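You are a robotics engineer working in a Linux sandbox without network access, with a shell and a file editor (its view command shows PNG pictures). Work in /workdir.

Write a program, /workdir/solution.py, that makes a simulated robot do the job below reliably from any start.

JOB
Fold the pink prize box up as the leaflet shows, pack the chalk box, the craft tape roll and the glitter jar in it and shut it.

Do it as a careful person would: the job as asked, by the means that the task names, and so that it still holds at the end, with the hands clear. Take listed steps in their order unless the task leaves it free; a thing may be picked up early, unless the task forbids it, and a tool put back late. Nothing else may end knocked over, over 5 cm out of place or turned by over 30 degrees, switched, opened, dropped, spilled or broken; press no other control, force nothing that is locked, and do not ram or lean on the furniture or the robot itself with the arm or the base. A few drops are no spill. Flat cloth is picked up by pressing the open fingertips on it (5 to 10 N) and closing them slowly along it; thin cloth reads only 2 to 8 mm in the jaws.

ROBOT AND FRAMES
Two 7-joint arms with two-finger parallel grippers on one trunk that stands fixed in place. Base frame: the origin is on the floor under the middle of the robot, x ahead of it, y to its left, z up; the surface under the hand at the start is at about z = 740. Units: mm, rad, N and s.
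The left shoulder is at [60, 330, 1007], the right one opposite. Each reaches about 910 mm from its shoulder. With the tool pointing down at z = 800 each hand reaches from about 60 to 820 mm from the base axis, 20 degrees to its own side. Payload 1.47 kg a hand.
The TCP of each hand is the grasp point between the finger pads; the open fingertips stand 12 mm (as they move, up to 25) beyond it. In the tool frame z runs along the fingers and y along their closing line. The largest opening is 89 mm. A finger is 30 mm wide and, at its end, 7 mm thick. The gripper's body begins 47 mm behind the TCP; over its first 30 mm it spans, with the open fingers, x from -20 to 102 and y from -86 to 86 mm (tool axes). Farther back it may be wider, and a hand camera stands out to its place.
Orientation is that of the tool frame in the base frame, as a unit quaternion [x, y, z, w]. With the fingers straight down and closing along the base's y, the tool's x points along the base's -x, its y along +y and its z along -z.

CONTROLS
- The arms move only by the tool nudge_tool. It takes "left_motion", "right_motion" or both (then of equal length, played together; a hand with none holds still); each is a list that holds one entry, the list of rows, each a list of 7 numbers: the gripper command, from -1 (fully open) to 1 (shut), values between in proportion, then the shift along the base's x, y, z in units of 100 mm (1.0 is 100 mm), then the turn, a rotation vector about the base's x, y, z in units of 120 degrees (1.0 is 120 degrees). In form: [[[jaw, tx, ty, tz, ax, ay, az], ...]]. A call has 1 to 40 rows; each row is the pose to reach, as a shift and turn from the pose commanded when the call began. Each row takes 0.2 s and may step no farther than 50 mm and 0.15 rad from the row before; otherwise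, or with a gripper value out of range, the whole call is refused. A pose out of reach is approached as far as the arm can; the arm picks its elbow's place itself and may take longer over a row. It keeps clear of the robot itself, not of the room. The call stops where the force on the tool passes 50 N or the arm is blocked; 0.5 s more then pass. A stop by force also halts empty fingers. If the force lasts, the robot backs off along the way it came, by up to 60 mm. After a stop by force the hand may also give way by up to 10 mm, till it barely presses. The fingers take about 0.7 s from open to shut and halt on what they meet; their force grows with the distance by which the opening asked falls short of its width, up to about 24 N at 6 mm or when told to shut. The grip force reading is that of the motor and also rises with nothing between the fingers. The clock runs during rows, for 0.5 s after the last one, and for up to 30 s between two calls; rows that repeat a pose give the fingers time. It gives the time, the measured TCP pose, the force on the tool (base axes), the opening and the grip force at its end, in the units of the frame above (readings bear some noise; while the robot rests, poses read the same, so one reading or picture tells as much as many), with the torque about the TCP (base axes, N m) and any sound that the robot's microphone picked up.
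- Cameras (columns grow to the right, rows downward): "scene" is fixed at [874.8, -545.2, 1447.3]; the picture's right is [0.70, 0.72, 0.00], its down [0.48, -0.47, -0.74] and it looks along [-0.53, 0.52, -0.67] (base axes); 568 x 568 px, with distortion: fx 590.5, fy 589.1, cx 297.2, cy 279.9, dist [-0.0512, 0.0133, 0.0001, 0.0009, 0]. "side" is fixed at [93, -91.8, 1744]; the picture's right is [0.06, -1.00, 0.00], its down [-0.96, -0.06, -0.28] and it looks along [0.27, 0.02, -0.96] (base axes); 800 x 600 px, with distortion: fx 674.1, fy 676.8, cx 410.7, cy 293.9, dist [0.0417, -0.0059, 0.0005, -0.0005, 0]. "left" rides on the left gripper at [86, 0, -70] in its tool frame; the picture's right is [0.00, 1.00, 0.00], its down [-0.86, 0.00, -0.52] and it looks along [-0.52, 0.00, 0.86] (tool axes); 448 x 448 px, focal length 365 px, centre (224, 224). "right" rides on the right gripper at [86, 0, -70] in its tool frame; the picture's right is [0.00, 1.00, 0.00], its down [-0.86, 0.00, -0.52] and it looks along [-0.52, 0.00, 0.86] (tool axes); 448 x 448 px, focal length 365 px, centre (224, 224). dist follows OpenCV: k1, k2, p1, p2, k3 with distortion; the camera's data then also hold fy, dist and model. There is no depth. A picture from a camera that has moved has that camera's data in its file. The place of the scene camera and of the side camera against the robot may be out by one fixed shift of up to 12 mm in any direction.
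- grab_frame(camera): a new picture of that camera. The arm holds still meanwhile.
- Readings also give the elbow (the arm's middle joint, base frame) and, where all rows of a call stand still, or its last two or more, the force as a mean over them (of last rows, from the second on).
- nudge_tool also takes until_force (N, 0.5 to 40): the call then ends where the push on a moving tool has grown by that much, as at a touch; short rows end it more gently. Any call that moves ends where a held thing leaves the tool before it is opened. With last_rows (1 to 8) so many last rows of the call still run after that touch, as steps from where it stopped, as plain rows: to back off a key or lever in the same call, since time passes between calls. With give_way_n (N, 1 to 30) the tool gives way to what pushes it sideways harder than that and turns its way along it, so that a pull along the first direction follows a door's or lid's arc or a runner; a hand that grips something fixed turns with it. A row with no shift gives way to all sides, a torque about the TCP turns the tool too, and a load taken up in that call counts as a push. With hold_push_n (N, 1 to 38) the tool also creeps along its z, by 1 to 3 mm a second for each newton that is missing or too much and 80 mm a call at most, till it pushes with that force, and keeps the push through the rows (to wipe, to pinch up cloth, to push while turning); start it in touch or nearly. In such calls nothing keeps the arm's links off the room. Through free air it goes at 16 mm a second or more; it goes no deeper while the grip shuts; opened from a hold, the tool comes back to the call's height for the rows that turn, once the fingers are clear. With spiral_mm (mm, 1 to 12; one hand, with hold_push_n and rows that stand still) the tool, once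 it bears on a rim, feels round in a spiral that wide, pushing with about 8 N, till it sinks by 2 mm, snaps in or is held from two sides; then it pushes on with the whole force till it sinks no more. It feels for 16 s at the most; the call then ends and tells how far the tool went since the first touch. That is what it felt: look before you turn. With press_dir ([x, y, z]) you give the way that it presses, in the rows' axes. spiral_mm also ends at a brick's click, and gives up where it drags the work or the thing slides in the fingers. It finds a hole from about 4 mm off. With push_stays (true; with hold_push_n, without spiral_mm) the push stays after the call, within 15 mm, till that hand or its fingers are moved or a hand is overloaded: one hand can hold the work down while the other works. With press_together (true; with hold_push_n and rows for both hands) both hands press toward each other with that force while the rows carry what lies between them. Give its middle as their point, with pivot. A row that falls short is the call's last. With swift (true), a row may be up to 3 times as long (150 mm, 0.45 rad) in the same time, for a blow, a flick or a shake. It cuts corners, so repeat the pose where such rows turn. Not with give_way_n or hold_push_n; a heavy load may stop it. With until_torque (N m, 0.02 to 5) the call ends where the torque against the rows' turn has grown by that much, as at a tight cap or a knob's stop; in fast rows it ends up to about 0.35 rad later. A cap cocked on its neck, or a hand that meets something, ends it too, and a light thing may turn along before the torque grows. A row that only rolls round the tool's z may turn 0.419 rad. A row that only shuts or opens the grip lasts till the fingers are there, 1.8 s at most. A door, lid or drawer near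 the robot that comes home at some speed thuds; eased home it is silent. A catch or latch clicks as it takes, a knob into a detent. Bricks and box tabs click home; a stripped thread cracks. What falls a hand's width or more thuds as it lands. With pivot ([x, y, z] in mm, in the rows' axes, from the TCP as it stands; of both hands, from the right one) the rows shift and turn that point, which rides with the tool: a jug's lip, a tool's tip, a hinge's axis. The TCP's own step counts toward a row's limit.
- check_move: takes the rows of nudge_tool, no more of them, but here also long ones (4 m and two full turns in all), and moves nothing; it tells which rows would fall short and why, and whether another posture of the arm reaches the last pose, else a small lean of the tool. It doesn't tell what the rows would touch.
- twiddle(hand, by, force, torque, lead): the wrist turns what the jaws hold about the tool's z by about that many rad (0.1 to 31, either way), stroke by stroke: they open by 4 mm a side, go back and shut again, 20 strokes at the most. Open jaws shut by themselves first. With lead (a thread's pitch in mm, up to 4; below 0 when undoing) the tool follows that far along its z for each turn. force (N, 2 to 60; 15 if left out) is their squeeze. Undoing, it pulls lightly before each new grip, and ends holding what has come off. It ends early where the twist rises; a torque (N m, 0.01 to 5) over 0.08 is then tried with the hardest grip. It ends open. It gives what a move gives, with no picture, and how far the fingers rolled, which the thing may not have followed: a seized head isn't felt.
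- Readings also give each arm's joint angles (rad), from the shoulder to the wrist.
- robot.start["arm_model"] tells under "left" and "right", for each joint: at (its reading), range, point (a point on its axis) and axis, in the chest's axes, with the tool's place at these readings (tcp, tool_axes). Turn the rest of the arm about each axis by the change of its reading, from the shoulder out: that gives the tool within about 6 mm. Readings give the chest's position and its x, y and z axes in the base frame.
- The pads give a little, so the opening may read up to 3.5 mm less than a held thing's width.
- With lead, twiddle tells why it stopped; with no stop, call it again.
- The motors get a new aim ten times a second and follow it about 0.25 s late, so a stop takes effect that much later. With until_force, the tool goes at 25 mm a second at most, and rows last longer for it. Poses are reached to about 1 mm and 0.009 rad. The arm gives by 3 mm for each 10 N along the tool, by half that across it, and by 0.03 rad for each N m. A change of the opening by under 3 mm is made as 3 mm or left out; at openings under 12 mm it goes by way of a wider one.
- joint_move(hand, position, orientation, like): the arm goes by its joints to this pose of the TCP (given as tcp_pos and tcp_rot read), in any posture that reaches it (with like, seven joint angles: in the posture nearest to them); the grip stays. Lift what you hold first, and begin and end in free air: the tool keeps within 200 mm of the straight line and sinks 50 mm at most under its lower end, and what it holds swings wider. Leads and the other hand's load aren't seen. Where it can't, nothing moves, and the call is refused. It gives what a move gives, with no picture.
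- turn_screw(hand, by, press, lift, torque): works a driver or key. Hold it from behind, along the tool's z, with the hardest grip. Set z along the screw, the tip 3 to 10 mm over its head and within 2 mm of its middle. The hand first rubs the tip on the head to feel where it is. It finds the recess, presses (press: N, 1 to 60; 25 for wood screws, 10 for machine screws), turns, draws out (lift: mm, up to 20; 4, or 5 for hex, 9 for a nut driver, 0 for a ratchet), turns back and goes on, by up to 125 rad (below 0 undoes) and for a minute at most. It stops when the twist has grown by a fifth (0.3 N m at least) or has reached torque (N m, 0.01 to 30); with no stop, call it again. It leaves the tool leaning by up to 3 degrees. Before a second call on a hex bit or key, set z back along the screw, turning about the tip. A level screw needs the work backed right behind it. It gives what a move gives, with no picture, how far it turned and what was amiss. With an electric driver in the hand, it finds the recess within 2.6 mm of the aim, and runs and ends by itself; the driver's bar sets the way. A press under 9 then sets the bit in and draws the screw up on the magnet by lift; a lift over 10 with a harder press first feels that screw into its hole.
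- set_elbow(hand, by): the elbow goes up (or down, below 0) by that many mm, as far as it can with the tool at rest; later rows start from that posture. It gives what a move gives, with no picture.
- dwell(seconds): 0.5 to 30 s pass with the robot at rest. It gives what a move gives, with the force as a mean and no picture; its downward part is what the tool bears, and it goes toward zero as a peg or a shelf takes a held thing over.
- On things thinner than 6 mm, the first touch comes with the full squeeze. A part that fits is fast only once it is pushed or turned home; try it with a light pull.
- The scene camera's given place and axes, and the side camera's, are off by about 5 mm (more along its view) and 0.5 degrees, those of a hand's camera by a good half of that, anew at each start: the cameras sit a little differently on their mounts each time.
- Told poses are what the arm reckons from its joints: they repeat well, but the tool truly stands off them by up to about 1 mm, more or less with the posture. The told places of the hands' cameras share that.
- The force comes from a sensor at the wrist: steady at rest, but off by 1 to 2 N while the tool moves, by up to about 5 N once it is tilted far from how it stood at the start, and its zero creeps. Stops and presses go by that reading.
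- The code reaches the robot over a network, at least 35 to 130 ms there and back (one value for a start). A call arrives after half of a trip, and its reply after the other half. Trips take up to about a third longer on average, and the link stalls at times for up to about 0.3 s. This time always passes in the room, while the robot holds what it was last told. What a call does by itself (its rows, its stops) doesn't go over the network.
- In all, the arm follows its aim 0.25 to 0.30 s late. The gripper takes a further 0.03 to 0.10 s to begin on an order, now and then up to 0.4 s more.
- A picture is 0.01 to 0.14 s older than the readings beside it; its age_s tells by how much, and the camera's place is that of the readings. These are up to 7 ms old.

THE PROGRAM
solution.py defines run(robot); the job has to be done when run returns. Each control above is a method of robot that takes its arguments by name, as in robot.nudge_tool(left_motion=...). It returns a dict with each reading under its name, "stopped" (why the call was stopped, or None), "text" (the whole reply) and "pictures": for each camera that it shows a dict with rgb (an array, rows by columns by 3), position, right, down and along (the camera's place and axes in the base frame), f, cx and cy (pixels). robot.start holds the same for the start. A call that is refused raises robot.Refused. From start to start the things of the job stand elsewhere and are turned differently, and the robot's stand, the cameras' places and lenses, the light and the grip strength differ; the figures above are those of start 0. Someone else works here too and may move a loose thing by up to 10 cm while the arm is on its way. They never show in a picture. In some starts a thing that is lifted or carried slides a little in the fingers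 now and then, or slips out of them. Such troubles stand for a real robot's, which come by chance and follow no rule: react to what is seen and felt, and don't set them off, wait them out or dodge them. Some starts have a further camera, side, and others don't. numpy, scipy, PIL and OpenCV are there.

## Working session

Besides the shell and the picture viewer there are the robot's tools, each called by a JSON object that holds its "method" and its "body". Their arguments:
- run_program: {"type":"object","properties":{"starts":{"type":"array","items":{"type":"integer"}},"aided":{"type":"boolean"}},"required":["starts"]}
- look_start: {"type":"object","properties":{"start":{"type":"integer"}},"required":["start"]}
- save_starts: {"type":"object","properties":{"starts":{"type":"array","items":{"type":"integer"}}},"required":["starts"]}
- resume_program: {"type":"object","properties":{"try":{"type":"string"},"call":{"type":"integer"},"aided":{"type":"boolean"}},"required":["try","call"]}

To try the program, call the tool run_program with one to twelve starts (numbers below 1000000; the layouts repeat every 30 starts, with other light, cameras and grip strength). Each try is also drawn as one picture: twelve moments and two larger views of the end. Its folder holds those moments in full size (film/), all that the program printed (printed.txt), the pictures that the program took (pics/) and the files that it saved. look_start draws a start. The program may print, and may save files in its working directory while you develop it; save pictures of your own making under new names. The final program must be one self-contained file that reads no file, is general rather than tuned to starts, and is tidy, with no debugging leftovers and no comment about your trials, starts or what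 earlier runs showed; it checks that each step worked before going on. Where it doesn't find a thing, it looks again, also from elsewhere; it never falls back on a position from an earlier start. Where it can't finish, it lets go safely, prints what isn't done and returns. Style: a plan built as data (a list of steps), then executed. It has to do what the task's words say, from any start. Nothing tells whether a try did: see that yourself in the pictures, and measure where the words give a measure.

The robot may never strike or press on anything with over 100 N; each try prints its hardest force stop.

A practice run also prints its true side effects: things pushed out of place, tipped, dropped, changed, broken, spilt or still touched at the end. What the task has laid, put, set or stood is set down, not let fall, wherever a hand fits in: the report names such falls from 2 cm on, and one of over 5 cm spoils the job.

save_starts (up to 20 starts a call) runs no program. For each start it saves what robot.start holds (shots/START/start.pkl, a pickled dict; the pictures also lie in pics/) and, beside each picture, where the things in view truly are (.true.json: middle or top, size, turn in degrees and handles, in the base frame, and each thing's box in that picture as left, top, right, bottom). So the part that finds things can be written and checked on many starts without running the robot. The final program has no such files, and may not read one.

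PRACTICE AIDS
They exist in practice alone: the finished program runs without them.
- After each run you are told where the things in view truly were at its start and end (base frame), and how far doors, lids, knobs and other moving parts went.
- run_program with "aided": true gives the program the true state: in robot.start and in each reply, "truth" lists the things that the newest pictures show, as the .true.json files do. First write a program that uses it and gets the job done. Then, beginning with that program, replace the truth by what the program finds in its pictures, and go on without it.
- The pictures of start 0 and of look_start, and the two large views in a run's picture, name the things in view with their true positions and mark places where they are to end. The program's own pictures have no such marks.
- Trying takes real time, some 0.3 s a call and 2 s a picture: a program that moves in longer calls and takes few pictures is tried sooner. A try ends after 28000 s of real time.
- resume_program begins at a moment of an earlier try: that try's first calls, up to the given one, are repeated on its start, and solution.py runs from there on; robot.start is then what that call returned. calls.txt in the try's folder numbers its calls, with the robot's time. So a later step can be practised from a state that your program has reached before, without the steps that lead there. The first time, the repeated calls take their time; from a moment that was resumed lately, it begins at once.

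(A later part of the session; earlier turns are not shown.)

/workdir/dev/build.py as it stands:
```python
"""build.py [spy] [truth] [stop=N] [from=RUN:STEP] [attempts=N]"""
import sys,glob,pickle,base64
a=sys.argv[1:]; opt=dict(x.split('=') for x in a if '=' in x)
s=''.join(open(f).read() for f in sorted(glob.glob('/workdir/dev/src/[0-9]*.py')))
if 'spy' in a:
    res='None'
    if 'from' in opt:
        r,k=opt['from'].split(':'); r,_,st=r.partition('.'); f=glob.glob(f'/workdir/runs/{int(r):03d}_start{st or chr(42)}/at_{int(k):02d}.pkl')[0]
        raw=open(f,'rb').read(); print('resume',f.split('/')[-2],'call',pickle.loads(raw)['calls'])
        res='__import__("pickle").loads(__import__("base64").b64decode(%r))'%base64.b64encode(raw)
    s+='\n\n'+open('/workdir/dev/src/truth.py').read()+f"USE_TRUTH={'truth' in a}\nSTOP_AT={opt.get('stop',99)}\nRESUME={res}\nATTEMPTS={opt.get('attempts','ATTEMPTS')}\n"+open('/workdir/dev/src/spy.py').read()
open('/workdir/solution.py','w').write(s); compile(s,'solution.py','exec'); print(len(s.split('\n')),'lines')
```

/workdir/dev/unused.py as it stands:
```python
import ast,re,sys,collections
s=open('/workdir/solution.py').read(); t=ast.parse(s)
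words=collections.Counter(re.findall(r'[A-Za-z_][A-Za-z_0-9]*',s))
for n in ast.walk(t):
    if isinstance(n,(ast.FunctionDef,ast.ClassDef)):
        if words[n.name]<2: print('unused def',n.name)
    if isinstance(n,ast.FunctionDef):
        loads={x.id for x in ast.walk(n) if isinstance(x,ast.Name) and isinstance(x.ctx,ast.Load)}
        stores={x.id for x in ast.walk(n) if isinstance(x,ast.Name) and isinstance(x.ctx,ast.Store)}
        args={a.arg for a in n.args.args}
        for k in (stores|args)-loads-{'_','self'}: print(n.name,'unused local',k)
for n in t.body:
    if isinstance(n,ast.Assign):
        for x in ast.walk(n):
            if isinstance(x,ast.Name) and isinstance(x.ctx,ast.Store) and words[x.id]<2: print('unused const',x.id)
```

{"method": "run_program", "body": {"starts": [150,235,243,223,202,206,253,215], "aided": true}}

```text
start 150: the program ran to its end; ended at 837 s after 415 calls; force stops 0; side effects: none; picture: runs/056_start150/film.png
truly, at the start (base frame, mm): pink prize box middle [402.0, -148.0, 749.0], turned 179.0 degrees; chalk box middle [289.0, 131.0, 758.0], turned 120.0 degrees; pink prize box inside top [402.0, -150.0, 751.0], turned 179.0 degrees; craft tape roll middle [384.0, 150.0, 758.0], turned -35.0 degrees; glitter jar middle [291.0, 49.0, 760.0], turned 150.0 degrees; pink prize box back wall middle [400.0, -244.0, 749.0], turned to -0.0 degrees (shut 90.0, open 0.0); project board middle [401.0, -160.0, 744.0], turned -91.0 degrees; pink prize box left back ear middle [510.0, -245.0, 749.0], turned to 0.0 degrees (shut 90.0, open 0.0); pink prize box left side middle [512.0, -150.0, 749.0], turned to 0.0 degrees (shut 90.0, open 0.0); pink prize box lid middle [398.0, -334.0, 749.0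], turned to 0.0 degrees (shut 90.0, open 0.0); pink prize box right back ear middle [290.0, -241.0, 749.0], turned to 0.0 degrees (shut 90.0, open 0.0); pink prize box right side middle [291.0, -146.0, 749.0], turned to 0.0 degrees (shut 90.0, open 0.0); pink prize box front wall middle [403.0, -52.0, 749.0], turned to -0.0 degrees (shut 90.0, open 0.0); pink prize box left lid wing middle [499.0, -339.0, 749.0], turned to 0.0 degrees (shut 90.0, open 0.0); pink prize box inner wall middle [404.0, 2.0, 749.0], turned to 0.0 degrees (shut 90.0, open 0.0); pink prize box right lid wing middle [298.0, -336.0, 749.0], turned to 0.0 degrees (shut 90.0, open 0.0)
truly, at the end (base frame, mm): pink prize box middle [439.0, -91.0, 749.0], turned -180.0 degrees; chalk box middle [438.0, -93.0, 761.0], turned 91.0 degrees; pink prize box inside top [439.0, -92.0, 751.0], turned -180.0 degrees; craft tape roll middle [391.0, -94.0, 761.0], turned -35.0 degrees; glitter jar middle [488.0, -94.0, 763.0], turned 150.0 degrees; pink prize box wall top middle [438.0, -22.0, 798.0], turned to 88.5 degrees (shut 90.0, open 0.0); pink prize box left front ear middle [496.0, -22.0, 774.0], turned to 89.6 degrees (shut 90.0, open 0.0); pink prize box front wall middle [438.0, -19.0, 774.0], turned to 89.4 degrees (shut 90.0, open 0.0); pink prize box inner wall middle [438.0, -26.0, 774.0], turned to 90.7 degrees (shut 90.0, open 0.0); pink prize box lid flap middle [438.0, -30.0, 775.0], turned to 86.0 degrees (shut 90.0, open 0.0); pink prize box right front ear middle [381.0, -23.0, 774.0], turned to 89.6 degrees (shut 90.0, open 0.0); pink prize box lid middle [439.0, -98.0, 796.0], turned to 93.6 degrees (shut 90.0, open 0.0); pink prize box left side middle [525.0, -90.0, 774.0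], turned to 90.0 degrees (shut 90.0, open 0.0); pink prize box left lid wing middle [520.0, -95.0, 778.0], turned to 91.7 degrees (shut 90.0, open 0.0); pink prize box left back ear middle [498.0, -159.0, 773.0], turned to 89.4 degrees (shut 90.0, open 0.0); pink prize box back wall middle [439.0, -163.0, 774.0], turned to 87.4 degrees (shut 90.0, open 0.0)
truly, parts that move: pink prize box back wall turns from 90 (shut) to 0 (open) degrees: -0 at the start, -0.2 to 90.5 on the way, 87.4 at the end; pink prize box left back ear turns from 90 (shut) to 0 (open) degrees: 0 at the start, -54.6 to 150.3 on the way, 89.4 at the end; pink prize box left side turns from 90 (shut) to 0 (open) degrees: 0 at the start, 0 to 153.5 on the way, 90 at the end; pink prize box lid turns from 90 (shut) to 0 (open) degrees: 0 at the start, -3 to 93.6 on the way, 93.6 at the end; pink prize box right back ear turns from 90 (shut) to 0 (open) degrees: 0 at the start, -36.7 to 150.3 on the way, 89.4 at the end; pink prize box right side turns from 90 (shut) to 0 (open) degrees: 0 at the start, 0 to 148.7 on the way, 89.8 at the end; pink prize box front wall turns from 90 (shut) to 0 (open) degrees: -0 at the start, -0 to 90.6 on the way, 89.4 at the end; pink prize box left lid wing turns from 90 (shut) to 0 (open) degrees: 0 at the start, 0 to 154.7 on the way, 91.7 at the end
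The box is packed and shut.

start 235: the program ran to its end; ended at 808 s after 391 calls; force stops 0; side effects: none; picture: runs/056_start235/film.png
truly, at the start (base frame, mm): pink prize box middle [446.0, -175.0, 749.0], turned 180.0 degrees; chalk box middle [590.0, 120.0, 758.0], turned -105.0 degrees; pink prize box inside top [446.0, -177.0, 751.0], turned 180.0 degrees; craft tape roll middle [449.0, 169.0, 758.0], turned 141.0 degrees; glitter jar middle [312.0, 53.0, 760.0], turned -107.0 degrees; pink prize box inner wall middle [447.0, -25.0, 749.0], turned to 0.0 degrees (shut 90.0, open 0.0); pink prize box wall top middle [446.0, -52.0, 749.0], turned to -0.0 degrees (shut 90.0, open 0.0); project board middle [446.0, -187.0, 744.0], turned -90.0 degrees; pink prize box front wall middle [446.0, -79.0, 749.0], turned to -0.0 degrees (shut 90.0, open 0.0); pink prize box back wall middle [446.0, -271.0, 749.0], turned to -0.0 degrees (shut 90.0, open 0.0); pink prize box right side middle [335.0, -174.0, 749.0], turned to 0.0 degrees (shut 90.0, open 0.0); pink prize box right back ear middle [335.0, -270.0, 749.0], turned to 0.0 degrees (shut 90.0, open 0.0); pink prize box left side middle [557.0, -175.0, 749.0], turned to 0.0 degrees (shut 90.0, open 0.0); pink prize box right front ear middle [336.0, -77.0, 749.0], turned to -0.0 degrees (shut 90.0, open 0.0); pink prize box left front ear middle [557.0, -78.0, 749.0], turned to -0.0 degrees (shut 90.0, open 0.0); pink prize box left back ear middle [556.0, -271.0, 749.0], turned to 0.0 degrees (shut 90.0, open 0.0)
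truly, at the end (base frame, mm): pink prize box middle [454.0, -88.0, 749.0], turned 179.0 degrees; chalk box middle [455.0, -91.0, 761.0], turned -91.0 degrees; pink prize box inside top [454.0, -90.0, 751.0], turned 179.0 degrees; craft tape roll middle [409.0, -89.0, 761.0], turned 141.0 degrees; glitter jar middle [504.0, -90.0, 763.0], turned -107.0 degrees; pink prize box wall top middle [455.0, -20.0, 798.0], turned to 86.4 degrees (shut 90.0, open 0.0); pink prize box front wall middle [455.0, -16.0, 774.0], turned to 89.4 degrees (shut 90.0, open 0.0); pink prize box left front ear middle [513.0, -20.0, 774.0], turned to 89.6 degrees (shut 90.0, open 0.0); pink prize box lid flap middle [455.0, -28.0, 778.0], turned to 88.0 degrees (shut 90.0, open 0.0); pink prize box inner wall middle [455.0, -23.0, 774.0], turned to 92.8 degrees (shut 90.0, open 0.0); pink prize box right front ear middle [398.0, -19.0, 774.0], turned to 89.6 degrees (shut 90.0, open 0.0); pink prize box lid middle [454.0, -95.0, 798.0], turned to 91.8 degrees (shut 90.0, open 0.0); pink prize box left lid wing middle [537.0, -93.0, 780.0], turned to 89.0 degrees (shut 90.0, open 0.0); pink prize box left side middle [541.0, -89.0, 774.0], turned to 89.1 degrees (shut 90.0, open 0.0); pink prize box left back ear middle [513.0, -157.0, 774.0], turned to 89.4 degrees (shut 90.0, open 0.0); project board middle [448.0, -188.0, 744.0], turned -90.0 degrees
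truly, parts that move: pink prize box inner wall turns from 90 (shut) to 0 (open) degrees: 0 at the start, 0 to 108.4 on the way, 92.8 at the end; pink prize box wall top turns from 90 (shut) to 0 (open) degrees: -0 at the start, -0 to 97.7 on the way, 86.4 at the end; pink prize box front wall turns from 90 (shut) to 0 (open) degrees: -0 at the start, -0 to 90.6 on the way, 89.4 at the end; pink prize box back wall turns from 90 (shut) to 0 (open) degrees: -0 at the start, -1.3 to 90.5 on the way, 88 at the end; pink prize box right side turns from 90 (shut) to 0 (open) degrees: 0 at the start, 0 to 150.3 on the way, 89.6 at the end; pink prize box right back ear turns from 90 (shut) to 0 (open) degrees: 0 at the start, -43.6 to 147.6 on the way, 89.5 at the end; pink prize box left side turns from 90 (shut) to 0 (open) degrees: 0 at the start, 0 to 146.6 on the way, 89.1 at the end; pink prize box right front ear turns from 90 (shut) to 0 (open) degrees: -0 at the start, -43.7 to 149.2 on the way, 89.6 at the end
The box is packed and shut.

start 243: the program ran to its end; ended at 788 s after 393 calls; force stops 0; side effects: none; picture: runs/056_start243/film.png
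truly, at the start (base frame, mm): pink prize box middle [410.0, -143.0, 749.0], turned -180.0 degrees; chalk box middle [258.0, 32.0, 758.0], turned 54.0 degrees; pink prize box inside top [410.0, -145.0, 751.0], turned -180.0 degrees; craft tape roll middle [433.0, 175.0, 758.0], turned -52.0 degrees; glitter jar middle [525.0, 134.0, 760.0], turned 33.0 degrees; pink prize box back wall middle [410.0, -239.0, 749.0], turned to -0.0 degrees (shut 90.0, open 0.0); project board middle [410.0, -155.0, 744.0], turned -90.0 degrees; pink prize box inner wall middle [410.0, 7.0, 749.0], turned to 0.0 degrees (shut 90.0, open 0.0); pink prize box lid middle [410.0, -329.0, 749.0], turned to 0.0 degrees (shut 90.0, open 0.0); pink prize box right back ear middle [300.0, -238.0, 749.0], turned to 0.0 degrees (shut 90.0, open 0.0); pink prize box left back ear middle [521.0, -238.0, 749.0], turned to 0.0 degrees (shut 90.0, open 0.0); pink prize box right side middle [299.0, -143.0, 749.0], turned to 0.0 degrees (shut 90.0, open 0.0); pink prize box left side middle [521.0, -143.0, 749.0], turned to 0.0 degrees (shut 90.0, open 0.0); pink prize box wall top middle [410.0, -20.0, 749.0], turned to -0.0 degrees (shut 90.0, open 0.0); pink prize box right lid wing middle [310.0, -332.0, 749.0], turned to 0.0 degrees (shut 90.0, open 0.0); pink prize box left lid wing middle [510.0, -332.0, 749.0], turned to 0.0 degrees (shut 90.0, open 0.0)
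truly, at the end (base frame, mm): pink prize box middle [449.0, -91.0, 749.0], turned -178.0 degrees; chalk box middle [449.0, -93.0, 761.0], turned 92.0 degrees; pink prize box inside top [449.0, -93.0, 751.0], turned -178.0 degrees; craft tape roll middle [402.0, -95.0, 761.0], turned -52.0 degrees; glitter jar middle [497.0, -92.0, 763.0], turned 33.0 degrees; pink prize box wall top middle [447.0, -23.0, 798.0], turned to 88.4 degrees (shut 90.0, open 0.0); pink prize box left front ear middle [504.0, -21.0, 774.0], turned to 89.6 degrees (shut 90.0, open 0.0); pink prize box front wall middle [447.0, -20.0, 774.0], turned to 89.4 degrees (shut 90.0, open 0.0); pink prize box inner wall middle [447.0, -27.0, 774.0], turned to 90.8 degrees (shut 90.0, open 0.0); pink prize box lid flap middle [447.0, -31.0, 776.0], turned to 86.2 degrees (shut 90.0, open 0.0); pink prize box right front ear middle [390.0, -25.0, 774.0], turned to 89.6 degrees (shut 90.0, open 0.0); pink prize box lid middle [449.0, -99.0, 796.0], turned to 93.5 degrees (shut 90.0, open 0.0); pink prize box left side middle [535.0, -89.0, 774.0], turned to 90.0 degrees (shut 90.0, open 0.0); pink prize box left lid wing middle [530.0, -94.0, 778.0], turned to 92.1 degrees (shut 90.0, open 0.0); pink prize box back wall middle [451.0, -164.0, 774.0], turned to 87.4 degrees (shut 90.0, open 0.0); pink prize box left back ear middle [510.0, -158.0, 773.0], turned to 89.4 degrees (shut 90.0, open 0.0)
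truly, parts that move: pink prize box back wall turns from 90 (shut) to 0 (open) degrees: -0 at the start, -0.2 to 90.5 on the way, 87.4 at the end; pink prize box inner wall turns from 90 (shut) to 0 (open) degrees: 0 at the start, 0 to 109.1 on the way, 90.8 at the end; pink prize box lid turns from 90 (shut) to 0 (open) degrees: 0 at the start, -3.1 to 93.5 on the way, 93.5 at the end; pink prize box right back ear turns from 90 (shut) to 0 (open) degrees: 0 at the start, -32.1 to 149.1 on the way, 89.4 at the end; pink prize box left back ear turns from 90 (shut) to 0 (open) degrees: 0 at the start, -57.2 to 151.2 on the way, 89.4 at the end; pink prize box right side turns from 90 (shut) to 0 (open) degrees: 0 at the start, 0 to 147.6 on the way, 89.7 at the end; pink prize box left side turns from 90 (shut) to 0 (open) degrees: 0 at the start, 0 to 154.3 on the way, 90 at the end; pink prize box wall top turns from 90 (shut) to 0 (open) degrees: -0 at the start, -0 to 97.9 on the way, 88.4 at the end
The box is packed and shut.

start 223: the program ran to its end; ended at 787 s after 392 calls; force stops 0; side effects: none; picture: runs/056_start223/film.png
truly, at the start (base frame, mm): pink prize box middle [452.0, -142.0, 749.0], turned 179.0 degrees; chalk box middle [355.0, 156.0, 758.0], turned 149.0 degrees; pink prize box inside top [452.0, -144.0, 751.0], turned 179.0 degrees; craft tape roll middle [614.0, 106.0, 758.0], turned -6.0 degrees; glitter jar middle [488.0, 120.0, 760.0], turned -91.0 degrees; pink prize box left back ear middle [560.0, -239.0, 749.0], turned to 0.0 degrees (shut 90.0, open 0.0); pink prize box left lid wing middle [548.0, -333.0, 749.0], turned to 0.0 degrees (shut 90.0, open 0.0); pink prize box back wall middle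 [450.0, -238.0, 749.0], turned to -0.0 degrees (shut 90.0, open 0.0); prize box leaflet middle [740.0, -270.0, 873.0], turned -89.0 degrees; pink prize box lid middle [448.0, -328.0, 749.0], turned to 0.0 degrees (shut 90.0, open 0.0); pink prize box left side middle [562.0, -144.0, 749.0], turned to 0.0 degrees (shut 90.0, open 0.0); project board middle [452.0, -154.0, 744.0], turned -91.0 degrees; pink prize box lid flap middle [446.0, -414.0, 749.0], turned to 0.0 degrees (shut 90.0, open 0.0); pink prize box right back ear middle [339.0, -235.0, 749.0], turned to 0.0 degrees (shut 90.0, open 0.0); pink prize box right lid wing middle [348.0, -329.0, 749.0], turned to 0.0 degrees (shut 90.0, open 0.0); pink prize box left front ear middle [564.0, -47.0, 749.0], turned to -0.0 degrees (shut 90.0, open 0.0)
truly, at the end (base frame, mm): pink prize box middle [454.0, -92.0, 749.0], turned 179.0 degrees; chalk box middle [455.0, -94.0, 761.0], turned 89.0 degrees; pink prize box inside top [454.0, -94.0, 751.0], turned 179.0 degrees; craft tape roll middle [409.0, -94.0, 761.0], turned 69.0 degrees; glitter jar middle [503.0, -95.0, 763.0], turned -91.0 degrees; pink prize box wall top middle [455.0, -23.0, 798.0], turned to 87.7 degrees (shut 90.0, open 0.0); pink prize box front wall middle [455.0, -20.0, 774.0], turned to 89.4 degrees (shut 90.0, open 0.0); pink prize box left front ear middle [513.0, -24.0, 774.0], turned to 89.6 degrees (shut 90.0, open 0.0); pink prize box inner wall middle [455.0, -27.0, 774.0], turned to 91.4 degrees (shut 90.0, open 0.0); pink prize box lid flap middle [455.0, -32.0, 772.0], turned to 84.8 degrees (shut 90.0, open 0.0); pink prize box right front ear middle [398.0, -23.0, 774.0], turned to 89.6 degrees (shut 90.0, open 0.0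); prize box leaflet middle [740.0, -270.0, 873.0], turned -89.0 degrees; pink prize box lid middle [454.0, -99.0, 795.0], turned to 94.8 degrees (shut 90.0, open 0.0); pink prize box left side middle [541.0, -93.0, 774.0], turned to 90.0 degrees (shut 90.0, open 0.0); pink prize box left lid wing middle [536.0, -98.0, 777.0], turned to 89.9 degrees (shut 90.0, open 0.0); pink prize box left back ear middle [513.0, -161.0, 773.0], turned to 89.4 degrees (shut 90.0, open 0.0)
truly, parts that move: pink prize box left back ear turns from 90 (shut) to 0 (open) degrees: 0 at the start, -66 to 149.7 on the way, 89.4 at the end; pink prize box left lid wing turns from 90 (shut) to 0 (open) degrees: 0 at the start, 0 to 156.5 on the way, 89.9 at the end; pink prize box back wall turns from 90 (shut) to 0 (open) degrees: -0 at the start, -0.3 to 90.5 on the way, 87.5 at the end; pink prize box lid turns from 90 (shut) to 0 (open) degrees: 0 at the start, -3.1 to 94.8 on the way, 94.8 at the end; pink prize box left side turns from 90 (shut) to 0 (open) degrees: 0 at the start, 0 to 156.9 on the way, 90 at the end; pink prize box lid flap turns from 90 (shut) to 0 (open) degrees: 0 at the start, 0 to 105.9 on the way, 84.8 at the end; pink prize box right back ear turns from 90 (shut) to 0 (open) degrees: 0 at the start, -27.9 to 149.5 on the way, 89.4 at the end; pink prize box right lid wing turns from 90 (shut) to 0 (open) degrees: 0 at the start, 0 to 153.6 on the way, 91.6 at the end
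The box is packed and shut.

start 202: the program ran to its end; ended at 831 s after 408 calls; force stops 0; side effects: none; picture: runs/056_start202/film.png
truly, at the start (base frame, mm): pink prize box middle [460.0, -143.0, 749.0], turned -180.0 degrees; chalk box middle [305.0, 123.0, 758.0], turned 3.0 degrees; pink prize box inside top [460.0, -145.0, 751.0], turned -180.0 degrees; craft tape roll middle [426.0, 189.0, 758.0], turned 67.0 degrees; glitter jar middle [585.0, 59.0, 760.0], turned -169.0 degrees; pink prize box left back ear middle [571.0, -238.0, 749.0], turned to 0.0 degrees (shut 90.0, open 0.0); prize box leaflet middle [753.0, -191.0, 873.0], turned -94.0 degrees; pink prize box left side middle [571.0, -143.0, 749.0], turned to 0.0 degrees (shut 90.0, open 0.0); pink prize box left lid wing middle [560.0, -332.0, 749.0], turned to 0.0 degrees (shut 90.0, open 0.0); pink prize box back wall middle [460.0, -239.0, 749.0], turned to -0.0 degrees (shut 90.0, open 0.0); pink prize box lid middle [460.0, -329.0, 749.0], turned to 0.0 degrees (shut 90.0, open 0.0); project board middle [460.0, -155.0, 744.0], turned -90.0 degrees; pink prize box inner wall middle [460.0, 7.0, 749.0], turned to 0.0 degrees (shut 90.0, open 0.0); pink prize box left front ear middle [571.0, -46.0, 749.0], turned to -0.0 degrees (shut 90.0, open 0.0); pink prize box wall top middle [460.0, -20.0, 749.0], turned to -0.0 degrees (shut 90.0, open 0.0); pink prize box lid flap middle [460.0, -415.0, 749.0], turned to 0.0 degrees (shut 90.0, open 0.0)
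truly, at the end (base frame, mm): pink prize box middle [452.0, -91.0, 749.0], turned -179.0 degrees; chalk box middle [453.0, -92.0, 761.0], turned 92.0 degrees; pink prize box inside top [452.0, -92.0, 751.0], turned -179.0 degrees; craft tape roll middle [406.0, -93.0, 761.0], turned 66.0 degrees; glitter jar middle [501.0, -92.0, 763.0], turned -109.0 degrees; pink prize box wall top middle [450.0, -22.0, 798.0], turned to 86.2 degrees (shut 90.0, open 0.0); pink prize box left front ear middle [507.0, -21.0, 774.0], turned to 89.6 degrees (shut 90.0, open 0.0); pink prize box front wall middle [450.0, -19.0, 774.0], turned to 89.4 degrees (shut 90.0, open 0.0); pink prize box inner wall middle [450.0, -26.0, 774.0], turned to 92.9 degrees (shut 90.0, open 0.0); pink prize box lid flap middle [450.0, -30.0, 771.0], turned to 84.4 degrees (shut 90.0, open 0.0); pink prize box right front ear middle [393.0, -23.0, 774.0], turned to 89.6 degrees (shut 90.0, open 0.0); pink prize box lid middle [452.0, -98.0, 794.0], turned to 95.3 degrees (shut 90.0, open 0.0); pink prize box left side middle [538.0, -89.0, 774.0], turned to 90.0 degrees (shut 90.0, open 0.0); pink prize box left lid wing middle [533.0, -94.0, 776.0], turned to 93.2 degrees (shut 90.0, open 0.0); pink prize box back wall middle [453.0, -163.0, 774.0], turned to 87.5 degrees (shut 90.0, open 0.0); pink prize box left back ear middle [513.0, -158.0, 773.0], turned to 89.4 degrees (shut 90.0, open 0.0)
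truly, parts that move: pink prize box left back ear turns from 90 (shut) to 0 (open) degrees: 0 at the start, -59.9 to 148.5 on the way, 89.4 at the end; pink prize box left side turns from 90 (shut) to 0 (open) degrees: 0 at the start, 0 to 155.1 on the way, 90 at the end; pink prize box left lid wing turns from 90 (shut) to 0 (open) degrees: 0 at the start, 0 to 156.3 on the way, 93.2 at the end; pink prize box back wall turns from 90 (shut) to 0 (open) degrees: -0 at the start, -0.2 to 90.5 on the way, 87.5 at the end; pink prize box lid turns from 90 (shut) to 0 (open) degrees: 0 at the start, -3.4 to 95.3 on the way, 95.3 at the end; pink prize box inner wall turns from 90 (shut) to 0 (open) degrees: 0 at the start, 0 to 108.5 on the way, 92.9 at the end; pink prize box left front ear turns from 90 (shut) to 0 (open) degrees: -0 at the start, -59.9 to 150.7 on the way, 89.6 at the end; pink prize box wall top turns from 90 (shut) to 0 (open) degrees: -0 at the start, -0 to 97.5 on the way, 86.2 at the end
The box is packed and shut.

start 206: the program ran to its end; ended at 794 s after 400 calls; force stops 0; side effects: none; picture: runs/056_start206/film.png
truly, at the start (base frame, mm): pink prize box middle [390.0, -72.0, 749.0], turned 180.0 degrees; chalk box middle [395.0, 232.0, 758.0], turned -165.0 degrees; pink prize box inside top [390.0, -74.0, 751.0], turned 180.0 degrees; craft tape roll middle [559.0, 173.0, 757.0], turned -97.0 degrees; glitter jar middle [499.0, 186.0, 760.0], turned 100.0 degrees; pink prize box back wall middle [389.0, -168.0, 749.0], turned to -0.0 degrees (shut 90.0, open 0.0); pink prize box left back ear middle [500.0, -168.0, 749.0], turned to 0.0 degrees (shut 90.0, open 0.0); pink prize box left side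 middle [500.0, -72.0, 749.0], turned to 0.0 degrees (shut 90.0, open 0.0); project board middle [390.0, -84.0, 744.0], turned -90.0 degrees; pink prize box lid middle [389.0, -258.0, 749.0], turned to 0.0 degrees (shut 90.0, open 0.0); pink prize box left lid wing middle [489.0, -262.0, 749.0], turned to 0.0 degrees (shut 90.0, open 0.0); pink prize box right back ear middle [279.0, -167.0, 749.0], turned to 0.0 degrees (shut 90.0, open 0.0); pink prize box front wall middle [390.0, 24.0, 749.0], turned to -0.0 degrees (shut 90.0, open 0.0); pink prize box left front ear middle [500.0, 25.0, 749.0], turned to -0.0 degrees (shut 90.0, open 0.0); pink prize box right side middle [279.0, -72.0, 749.0], turned to 0.0 degrees (shut 90.0, open 0.0); pink prize box right lid wing middle [289.0, -261.0, 749.0], turned to 0.0 degrees (shut 90.0, open 0.0)
truly, at the end (base frame, mm): pink prize box middle [431.0, -72.0, 749.0], turned -179.0 degrees; chalk box middle [432.0, -76.0, 761.0], turned -88.0 degrees; pink prize box inside top [431.0, -74.0, 751.0], turned -179.0 degrees; craft tape roll middle [384.0, -77.0, 761.0], turned -44.0 degrees; glitter jar middle [480.0, -74.0, 763.0], turned 99.0 degrees; pink prize box wall top middle [430.0, -4.0, 798.0], turned to 86.8 degrees (shut 90.0, open 0.0); pink prize box left front ear middle [487.0, -3.0, 774.0], turned to 89.6 degrees (shut 90.0, open 0.0); pink prize box front wall middle [429.0, -1.0, 774.0], turned to 89.4 degrees (shut 90.0, open 0.0); pink prize box inner wall middle [430.0, -8.0, 774.0], turned to 92.4 degrees (shut 90.0, open 0.0); pink prize box lid flap middle [430.0, -12.0, 772.0], turned to 84.7 degrees (shut 90.0, open 0.0); pink prize box right front ear middle [372.0, -5.0, 774.0], turned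 to 89.6 degrees (shut 90.0, open 0.0); pink prize box left side middle [518.0, -70.0, 774.0], turned to 89.9 degrees (shut 90.0, open 0.0); pink prize box lid middle [431.0, -80.0, 795.0], turned to 94.9 degrees (shut 90.0, open 0.0); pink prize box left lid wing middle [513.0, -75.0, 776.0], turned to 91.5 degrees (shut 90.0, open 0.0); prize box leaflet middle [732.0, -27.0, 873.0], turned -101.0 degrees; pink prize box left back ear middle [492.0, -139.0, 773.0], turned to 89.4 degrees (shut 90.0, open 0.0)
truly, parts that move: pink prize box back wall turns from 90 (shut) to 0 (open) degrees: -0 at the start, -0.2 to 90.5 on the way, 87.5 at the end; pink prize box left back ear turns from 90 (shut) to 0 (open) degrees: 0 at the start, -51.5 to 149.4 on the way, 89.4 at the end; pink prize box left side turns from 90 (shut) to 0 (open) degrees: 0 at the start, 0 to 152.7 on the way, 89.9 at the end; pink prize box lid turns from 90 (shut) to 0 (open) degrees: 0 at the start, -3.2 to 94.9 on the way, 94.9 at the end; pink prize box left lid wing turns from 90 (shut) to 0 (open) degrees: 0 at the start, 0 to 153.8 on the way, 91.5 at the end; pink prize box right back ear turns from 90 (shut) to 0 (open) degrees: 0 at the start, -30.5 to 148.3 on the way, 89.4 at the end; pink prize box front wall turns from 90 (shut) to 0 (open) degrees: -0 at the start, -0 to 90.6 on the way, 89.4 at the end; pink prize box left front ear turns from 90 (shut) to 0 (open) degrees: -0 at the start, -51.5 to 150.8 on the way, 89.6 at the end
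The box is packed and shut.

start 253: the program ran to its end; ended at 800 s after 392 calls; force stops 0; side effects: none; picture: runs/056_start253/film.png
truly, at the start (base frame, mm): pink prize box middle [452.0, -142.0, 749.0], turned 179.0 degrees; chalk box middle [355.0, 156.0, 758.0], turned 149.0 degrees; pink prize box inside top [452.0, -144.0, 751.0], turned 179.0 degrees; craft tape roll middle [614.0, 106.0, 758.0], turned -6.0 degrees; glitter jar middle [488.0, 120.0, 760.0], turned -91.0 degrees; pink prize box left back ear middle [560.0, -239.0, 749.0], turned to 0.0 degrees (shut 90.0, open 0.0); pink prize box back wall middle [450.0, -238.0, 749.0], turned to -0.0 degrees (shut 90.0, open 0.0); pink prize box left side middle [562.0, -144.0, 749.0], turned to 0.0 degrees (shut 90.0, open 0.0); pink prize box left lid wing middle [548.0, -333.0, 749.0], turned to 0.0 degrees (shut 90.0, open 0.0); project board middle [452.0, -154.0, 744.0], turned -91.0 degrees; pink prize box lid middle [448.0, -328.0, 749.0], turned to 0.0 degrees (shut 90.0, open 0.0); prize box leaflet middle [740.0, -270.0, 873.0], turned -89.0 degrees; pink prize box right back ear middle [339.0, -235.0, 749.0], turned to 0.0 degrees (shut 90.0, open 0.0); pink prize box left front ear middle [564.0, -47.0, 749.0], turned to -0.0 degrees (shut 90.0, open 0.0); pink prize box front wall middle [454.0, -46.0, 749.0], turned to -0.0 degrees (shut 90.0, open 0.0); pink prize box right side middle [341.0, -140.0, 749.0], turned to 0.0 degrees (shut 90.0, open 0.0)
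truly, at the end (base frame, mm): pink prize box middle [455.0, -91.0, 749.0], turned -180.0 degrees; chalk box middle [454.0, -95.0, 761.0], turned 91.0 degrees; pink prize box inside top [455.0, -93.0, 751.0], turned -180.0 degrees; craft tape roll middle [408.0, -95.0, 761.0], turned 70.0 degrees; glitter jar middle [504.0, -94.0, 763.0], turned -91.0 degrees; pink prize box wall top middle [454.0, -23.0, 798.0], turned to 88.1 degrees (shut 90.0, open 0.0); pink prize box front wall middle [454.0, -19.0, 774.0], turned to 89.4 degrees (shut 90.0, open 0.0); pink prize box left front ear middle [512.0, -22.0, 774.0], turned to 89.6 degrees (shut 90.0, open 0.0); pink prize box inner wall middle [454.0, -26.0, 774.0], turned to 91.1 degrees (shut 90.0, open 0.0); pink prize box lid flap middle [454.0, -31.0, 772.0], turned to 84.7 degrees (shut 90.0, open 0.0); pink prize box right front ear middle [397.0, -23.0, 774.0], turned to 89.6 degrees (shut 90.0, open 0.0); prize box leaflet middle [740.0, -270.0, 873.0], turned -89.0 degrees; pink prize box lid middle [455.0, -98.0, 795.0], turned to 95.0 degrees (shut 90.0, open 0.0); pink prize box left side middle [541.0, -90.0, 774.0], turned to 90.0 degrees (shut 90.0, open 0.0); pink prize box left lid wing middle [536.0, -95.0, 776.0], turned to 91.6 degrees (shut 90.0, open 0.0); pink prize box back wall middle [455.0, -164.0, 774.0], turned to 87.5 degrees (shut 90.0, open 0.0)
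truly, parts that move: pink prize box left back ear turns from 90 (shut) to 0 (open) degrees: 0 at the start, -61.6 to 149.8 on the way, 89.4 at the end; pink prize box back wall turns from 90 (shut) to 0 (open) degrees: -0 at the start, -0.2 to 90.5 on the way, 87.5 at the end; pink prize box left side turns from 90 (shut) to 0 (open) degrees: 0 at the start, 0 to 155.6 on the way, 90 at the end; pink prize box left lid wing turns from 90 (shut) to 0 (open) degrees: 0 at the start, 0 to 154.3 on the way, 91.6 at the end; pink prize box lid turns from 90 (shut) to 0 (open) degrees: 0 at the start, -2.7 to 95 on the way, 95 at the end; pink prize box right back ear turns from 90 (shut) to 0 (open) degrees: 0 at the start, -26.5 to 147.3 on the way, 89.4 at the end; pink prize box left front ear turns from 90 (shut) to 0 (open) degrees: -0 at the start, -61.6 to 151.4 on the way, 89.6 at the end; pink prize box front wall turns from 90 (shut) to 0 (open) degrees: -0 at the start, -0.1 to 90.6 on the way, 89.4 at the end
The box is packed and shut.

start 215: the program ran to its end; ended at 809 s after 392 calls; force stops 0; side effects: none; picture: runs/056_start215/film.png
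truly, at the start (base frame, mm): pink prize box middle [490.0, -159.0, 749.0], turned -180.0 degrees; chalk box middle [511.0, 147.0, 758.0], turned 178.0 degrees; pink prize box inside top [490.0, -160.0, 751.0], turned -180.0 degrees; craft tape roll middle [622.0, 100.0, 758.0], turned -104.0 degrees; glitter jar middle [345.0, 89.0, 760.0], turned -145.0 degrees; pink prize box back wall middle [490.0, -255.0, 749.0], turned to -0.0 degrees (shut 90.0, open 0.0); project board middle [490.0, -170.0, 744.0], turned -90.0 degrees; pink prize box right back ear middle [380.0, -254.0, 749.0], turned to 0.0 degrees (shut 90.0, open 0.0); pink prize box right side middle [379.0, -159.0, 749.0], turned to 0.0 degrees (shut 90.0, open 0.0); pink prize box lid middle [490.0, -345.0, 749.0], turned to 0.0 degrees (shut 90.0, open 0.0); pink prize box left back ear middle [601.0, -254.0, 749.0], turned to 0.0 degrees (shut 90.0, open 0.0); pink prize box left side middle [601.0, -159.0, 749.0], turned to 0.0 degrees (shut 90.0, open 0.0); pink prize box right lid wing middle [390.0, -348.0, 749.0], turned to 0.0 degrees (shut 90.0, open 0.0); pink prize box front wall middle [490.0, -63.0, 749.0], turned to -0.0 degrees (shut 90.0, open 0.0); pink prize box left lid wing middle [590.0, -348.0, 749.0], turned to 0.0 degrees (shut 90.0, open 0.0); pink prize box right front ear middle [380.0, -61.0, 749.0], turned to -0.0 degrees (shut 90.0, open 0.0)
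truly, at the end (base frame, mm): pink prize box middle [478.0, -93.0, 749.0], turned -179.0 degrees; chalk box middle [479.0, -94.0, 761.0], turned 91.0 degrees; pink prize box inside top [478.0, -94.0, 751.0], turned -179.0 degrees; craft tape roll middle [434.0, -95.0, 761.0], turned -29.0 degrees; glitter jar middle [528.0, -94.0, 763.0], turned -145.0 degrees; pink prize box wall top middle [477.0, -24.0, 798.0], turned to 86.9 degrees (shut 90.0, open 0.0); pink prize box front wall middle [477.0, -21.0, 774.0], turned to 89.4 degrees (shut 90.0, open 0.0); pink prize box inner wall middle [477.0, -28.0, 774.0], turned to 92.3 degrees (shut 90.0, open 0.0); pink prize box left front ear middle [534.0, -23.0, 773.0], turned to 89.6 degrees (shut 90.0, open 0.0); pink prize box lid flap middle [477.0, -32.0, 773.0], turned to 85.2 degrees (shut 90.0, open 0.0); pink prize box right front ear middle [420.0, -25.0, 774.0], turned to 89.6 degrees (shut 90.0, open 0.0); pink prize box lid middle [478.0, -100.0, 795.0], turned to 94.5 degrees (shut 90.0, open 0.0); pink prize box left side middle [564.0, -91.0, 774.0], turned to 90.1 degrees (shut 90.0, open 0.0); pink prize box left lid wing middle [560.0, -96.0, 777.0], turned to 90.9 degrees (shut 90.0, open 0.0); pink prize box back wall middle [479.0, -165.0, 774.0], turned to 87.5 degrees (shut 90.0, open 0.0); pink prize box right side middle [391.0, -94.0, 774.0], turned to 89.7 degrees (shut 90.0, open 0.0)
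truly, parts that move: pink prize box back wall turns from 90 (shut) to 0 (open) degrees: -0 at the start, -0.2 to 90.5 on the way, 87.5 at the end; pink prize box right back ear turns from 90 (shut) to 0 (open) degrees: 0 at the start, -26.9 to 147.5 on the way, 89.4 at the end; pink prize box right side turns from 90 (shut) to 0 (open) degrees: 0 at the start, 0 to 145.8 on the way, 89.7 at the end; pink prize box lid turns from 90 (shut) to 0 (open) degrees: 0 at the start, -3.1 to 94.5 on the way, 94.5 at the end; pink prize box left back ear turns from 90 (shut) to 0 (open) degrees: 0 at the start, -53.5 to 149.8 on the way, 89.4 at the end; pink prize box left side turns from 90 (shut) to 0 (open) degrees: 0 at the start, 0 to 153.3 on the way, 90.1 at the end; pink prize box right lid wing turns from 90 (shut) to 0 (open) degrees: 0 at the start, 0 to 154.8 on the way, 92.2 at the end; pink prize box front wall turns from 90 (shut) to 0 (open) degrees: -0 at the start, -0 to 90.7 on the way, 89.4 at the end
The box is packed and shut.
```

```bash
cd /workdir; cd dev && python3 sq.py 56; grep -h "^   z " ../runs/056_start*/log.txt; grep -c . ../runs/056_start150/log.txt; grep "look#" ../runs/056_start150/log.txt | sort -t a -k2 | awk '{print $1,$2,$3}' | sort -k3 | head -5; ls ../runs | tail -12 | tr '\n' ' '
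```

```text
start150 a>0.67 e<2.9 11.0@213:m0.1 16.0@336:minf 18.0@387:m-6.8 <387 OK>
start202 a>0.66 e<3.0 16.0@328:minf 18.0@378:m-5.3 <378 OK>
start206 a>0.77 e<3.5 1.0@26:minf 18.0@369:m-5.8 <369 OK>
start215 a>0.73 e<3.6 18.0@363:m-7.8 <363 OK>
start223 a>0.85 e<2.7 18.0@363:m-7.6 <363 OK>
start235 a>0.83 e<2.5 18.0@361:m-6.5 <361 OK>
start243 a>0.66 e<2.3 18.0@363:m-6.8 <363 OK>
start253 a>0.84 e<3.0 18.0@363:m-6.8 <363 OK>
   z 747.9 (1.87,-1.43,1.93,-0.17,0.08,0.30) (1.29,0.71,1.23,-0.04,-0.30,-0.06)
   z 747.1 (3.83,0.71,2.22,-0.04,0.28,0.25) (-3.68,0.08,-1.01,-0.03,-0.03,-0.31)
   z 747.1 (1.21,-0.60,3.46,0.14,0.49,0.11) (-3.82,-1.96,-2.06,-0.02,-0.49,-0.10)
   z 747.7 (1.40,-4.26,8.47,-0.10,0.33,0.28) (-4.59,-4.23,1.67,0.23,-0.57,-0.42)
   z 747.3 (-0.69,3.42,2.09,0.18,0.20,0.09) (-0.53,-2.87,4.55,0.10,-0.05,-0.39)
   z 747.7 (1.42,0.93,-0.85,0.36,0.57,-0.18) (-3.22,0.72,-2.14,0.20,-0.11,-0.64)
   z 748.1 (-0.41,-0.98,0.89,-0.06,0.18,0.17) (-2.20,0.05,7.28,-0.15,-0.23,-0.20)
   z 747.4 (2.69,-2.27,2.28,0.35,-0.06,0.23) (-5.31,-0.77,-1.60,0.32,-0.19,0.27)
437
look#98 err(-0.6,1.1,0.2) a0.67
look#191 err(-1.5,-1.5,0.1) a0.68
look#198 err(-1.3,-1.9,0.1) a0.69
look#26 err(-0.1,-0.7,-0.0) a0.78
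look#164 err(-0.2,-2.0,-0.3) a0.82
052_start145 052_start147 052_start149 052_start150 056_start150 056_start202 056_start206 056_start215 056_start223 056_start235 056_start243 056_start253 
```

```bash
cd /workdir && for s in 150 202; do awk '/^== 16 .* try 0/,/^== 16 .* try 1/' runs/056_start$s/log.txt | cut -c1-150; done; awk '/^== 1 .* try 0/,/^== 1 .* try 1/' runs/056_start206/log.txt | cut -c1-150
```

```text
== 16 pack the craft tape roll try 0 call 336 t=675
#337 pack:1387 park:738 r(64.7,-355.3,218.4) F(0,-0,1) w50 | 
#338 _spy_look:1598 look:683 l(0.2,0.2,209.9) F(0,1,0) w88 | ~=438,-91,0.0
   look#339 err(-0.5,-2.3,0.2) a0.86 T=93/88 I=87/91
#340 seek:1356 look_at_i:1340 l(-85.5,237.1,120.6) F(0,0,0) w88 | 
#342 pack:1401 l(-49.5,241.0,35.3) F(0,0,-0) w58 | cr=331,171,758,t0
#343 pack:1402 touch:601 l(-50.0,240.4,2.8) F(0,0,0) w58 | 
#344 pack:1405 set_width:597 l(-49.9,240.3,0.0) F(0,1,0) w38 | 
#345 pack:1420 l(-50.3,239.5,34.3) F(0,1,0) w38 | 
#346 pack:1423 rise:594 l(-50.6,239.2,93.9) F(0,1,0) w38 | 
   -> miss inf
#347 park:738 l(55.8,264.3,218.5) F(0,0,0) w50 | ~=438,-92,0.0
#348 park:741 straighte:630 l(55.6,264.3,218.2) F(0,0,1) w50 | 
#349 park:741 straighte:630 l(55.7,264.3,218.3) F(-0,0,0) w50 | 
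== 16 pack the craft tape roll try 1 call 349 t=700
== 16 pack the craft tape roll try 0 call 328 t=676
#329 pack:1387 park:738 r(44.7,-356.3,219.1) F(0,0,1) w50 | 
#330 _spy_look:1598 look:683 l(-0.2,0.3,209.4) F(-0,0,1) w88 | ~=451,-91,1.0
   look#331 err(0.5,0.6,0.3) a0.96 T=93/86 I=87/93
#332 seek:1356 look_at_i:1340 l(-54.5,278.7,119.4) F(-0,0,0) w88 | 
#334 pack:1401 l(-16.2,278.6,35.5) F(-0,0,1) w58 | cr=478,108,758,t0
#335 pack:1402 touch:601 l(-16.3,278.3,2.5) F(-0,0,1) w58 | 
#336 pack:1405 set_width:597 l(-16.3,278.0,0.0) F(0,-1,2) w38 | 
#337 pack:1420 l(-16.8,278.6,34.2) F(0,0,1) w37 | 
#338 pack:1423 rise:594 l(-16.7,278.5,93.9) F(-0,0,0) w37 | 
   -> miss inf
== 16 pack the craft tape roll try 1 call 338 t=690
== 1 fold the near side up try 0 call 26 t=39
#27 survey_si:817 hold:712 l(0.8,45.4,58.7) F(1,1,1) w30 | 
#28 bear_on:695 touch:601 l(0.0,44.5,9.4) F(1,1,1) w30 | 
#29 bear_on:700 push:605 l(1.5,44.0,8.4) F(-4,3,28) w32 g4 | 
#30 _spy_look:1598 look:683 r(-22.1,-124.7,159.1) F(0,1,-0) w88 | 
   look#31 err(0.1,-0.6,-0.1) a0.93
#32 fold_flat:883 prise:854 r(-107.4,10.6,9.0) F(0,0,-0) w70 | ch=396,232,758,t0 cr=559,173,757,t22
#33 prise:855 touch:601 r(-108.2,10.0,3.1) F(0,-0,1) w70 | 
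#34 fold_flat:883 prise:857 r(-101.9,10.5,3.5) F(-4,-3,8) w72 g4 | 
#35 lift_edge:837 push:605 r(-97.5,10.9,3.3) F(-9,-0,7) w72 g7 | 
#36 lift_edge:841 push:605 r(-87.3,8.8,16.9) F(-1,1,-1) w70 | SN=1 ~=395,-72,1.0 gl=500,186,760,t0
#37 lift_edge:841 push:605 r(-21.0,9.7,33.5) F(-2,0,-1) w70 | SN=0
#38 prise:861 rise:594 r(-20.5,10.1,83.0) F(0,-0,-0) w70 | cr=560,173,757,t22
   -> miss inf
== 1 fold the near side up try 1 call 38 t=63
```

```bash
cd /workdir && python3 dev/build.py && python3 dev/unused.py && cp solution.py dev/final_057.py && grep -c "pickle\|truth\|environ" solution.py
```

```text
1485 lines
unused def run
0
```

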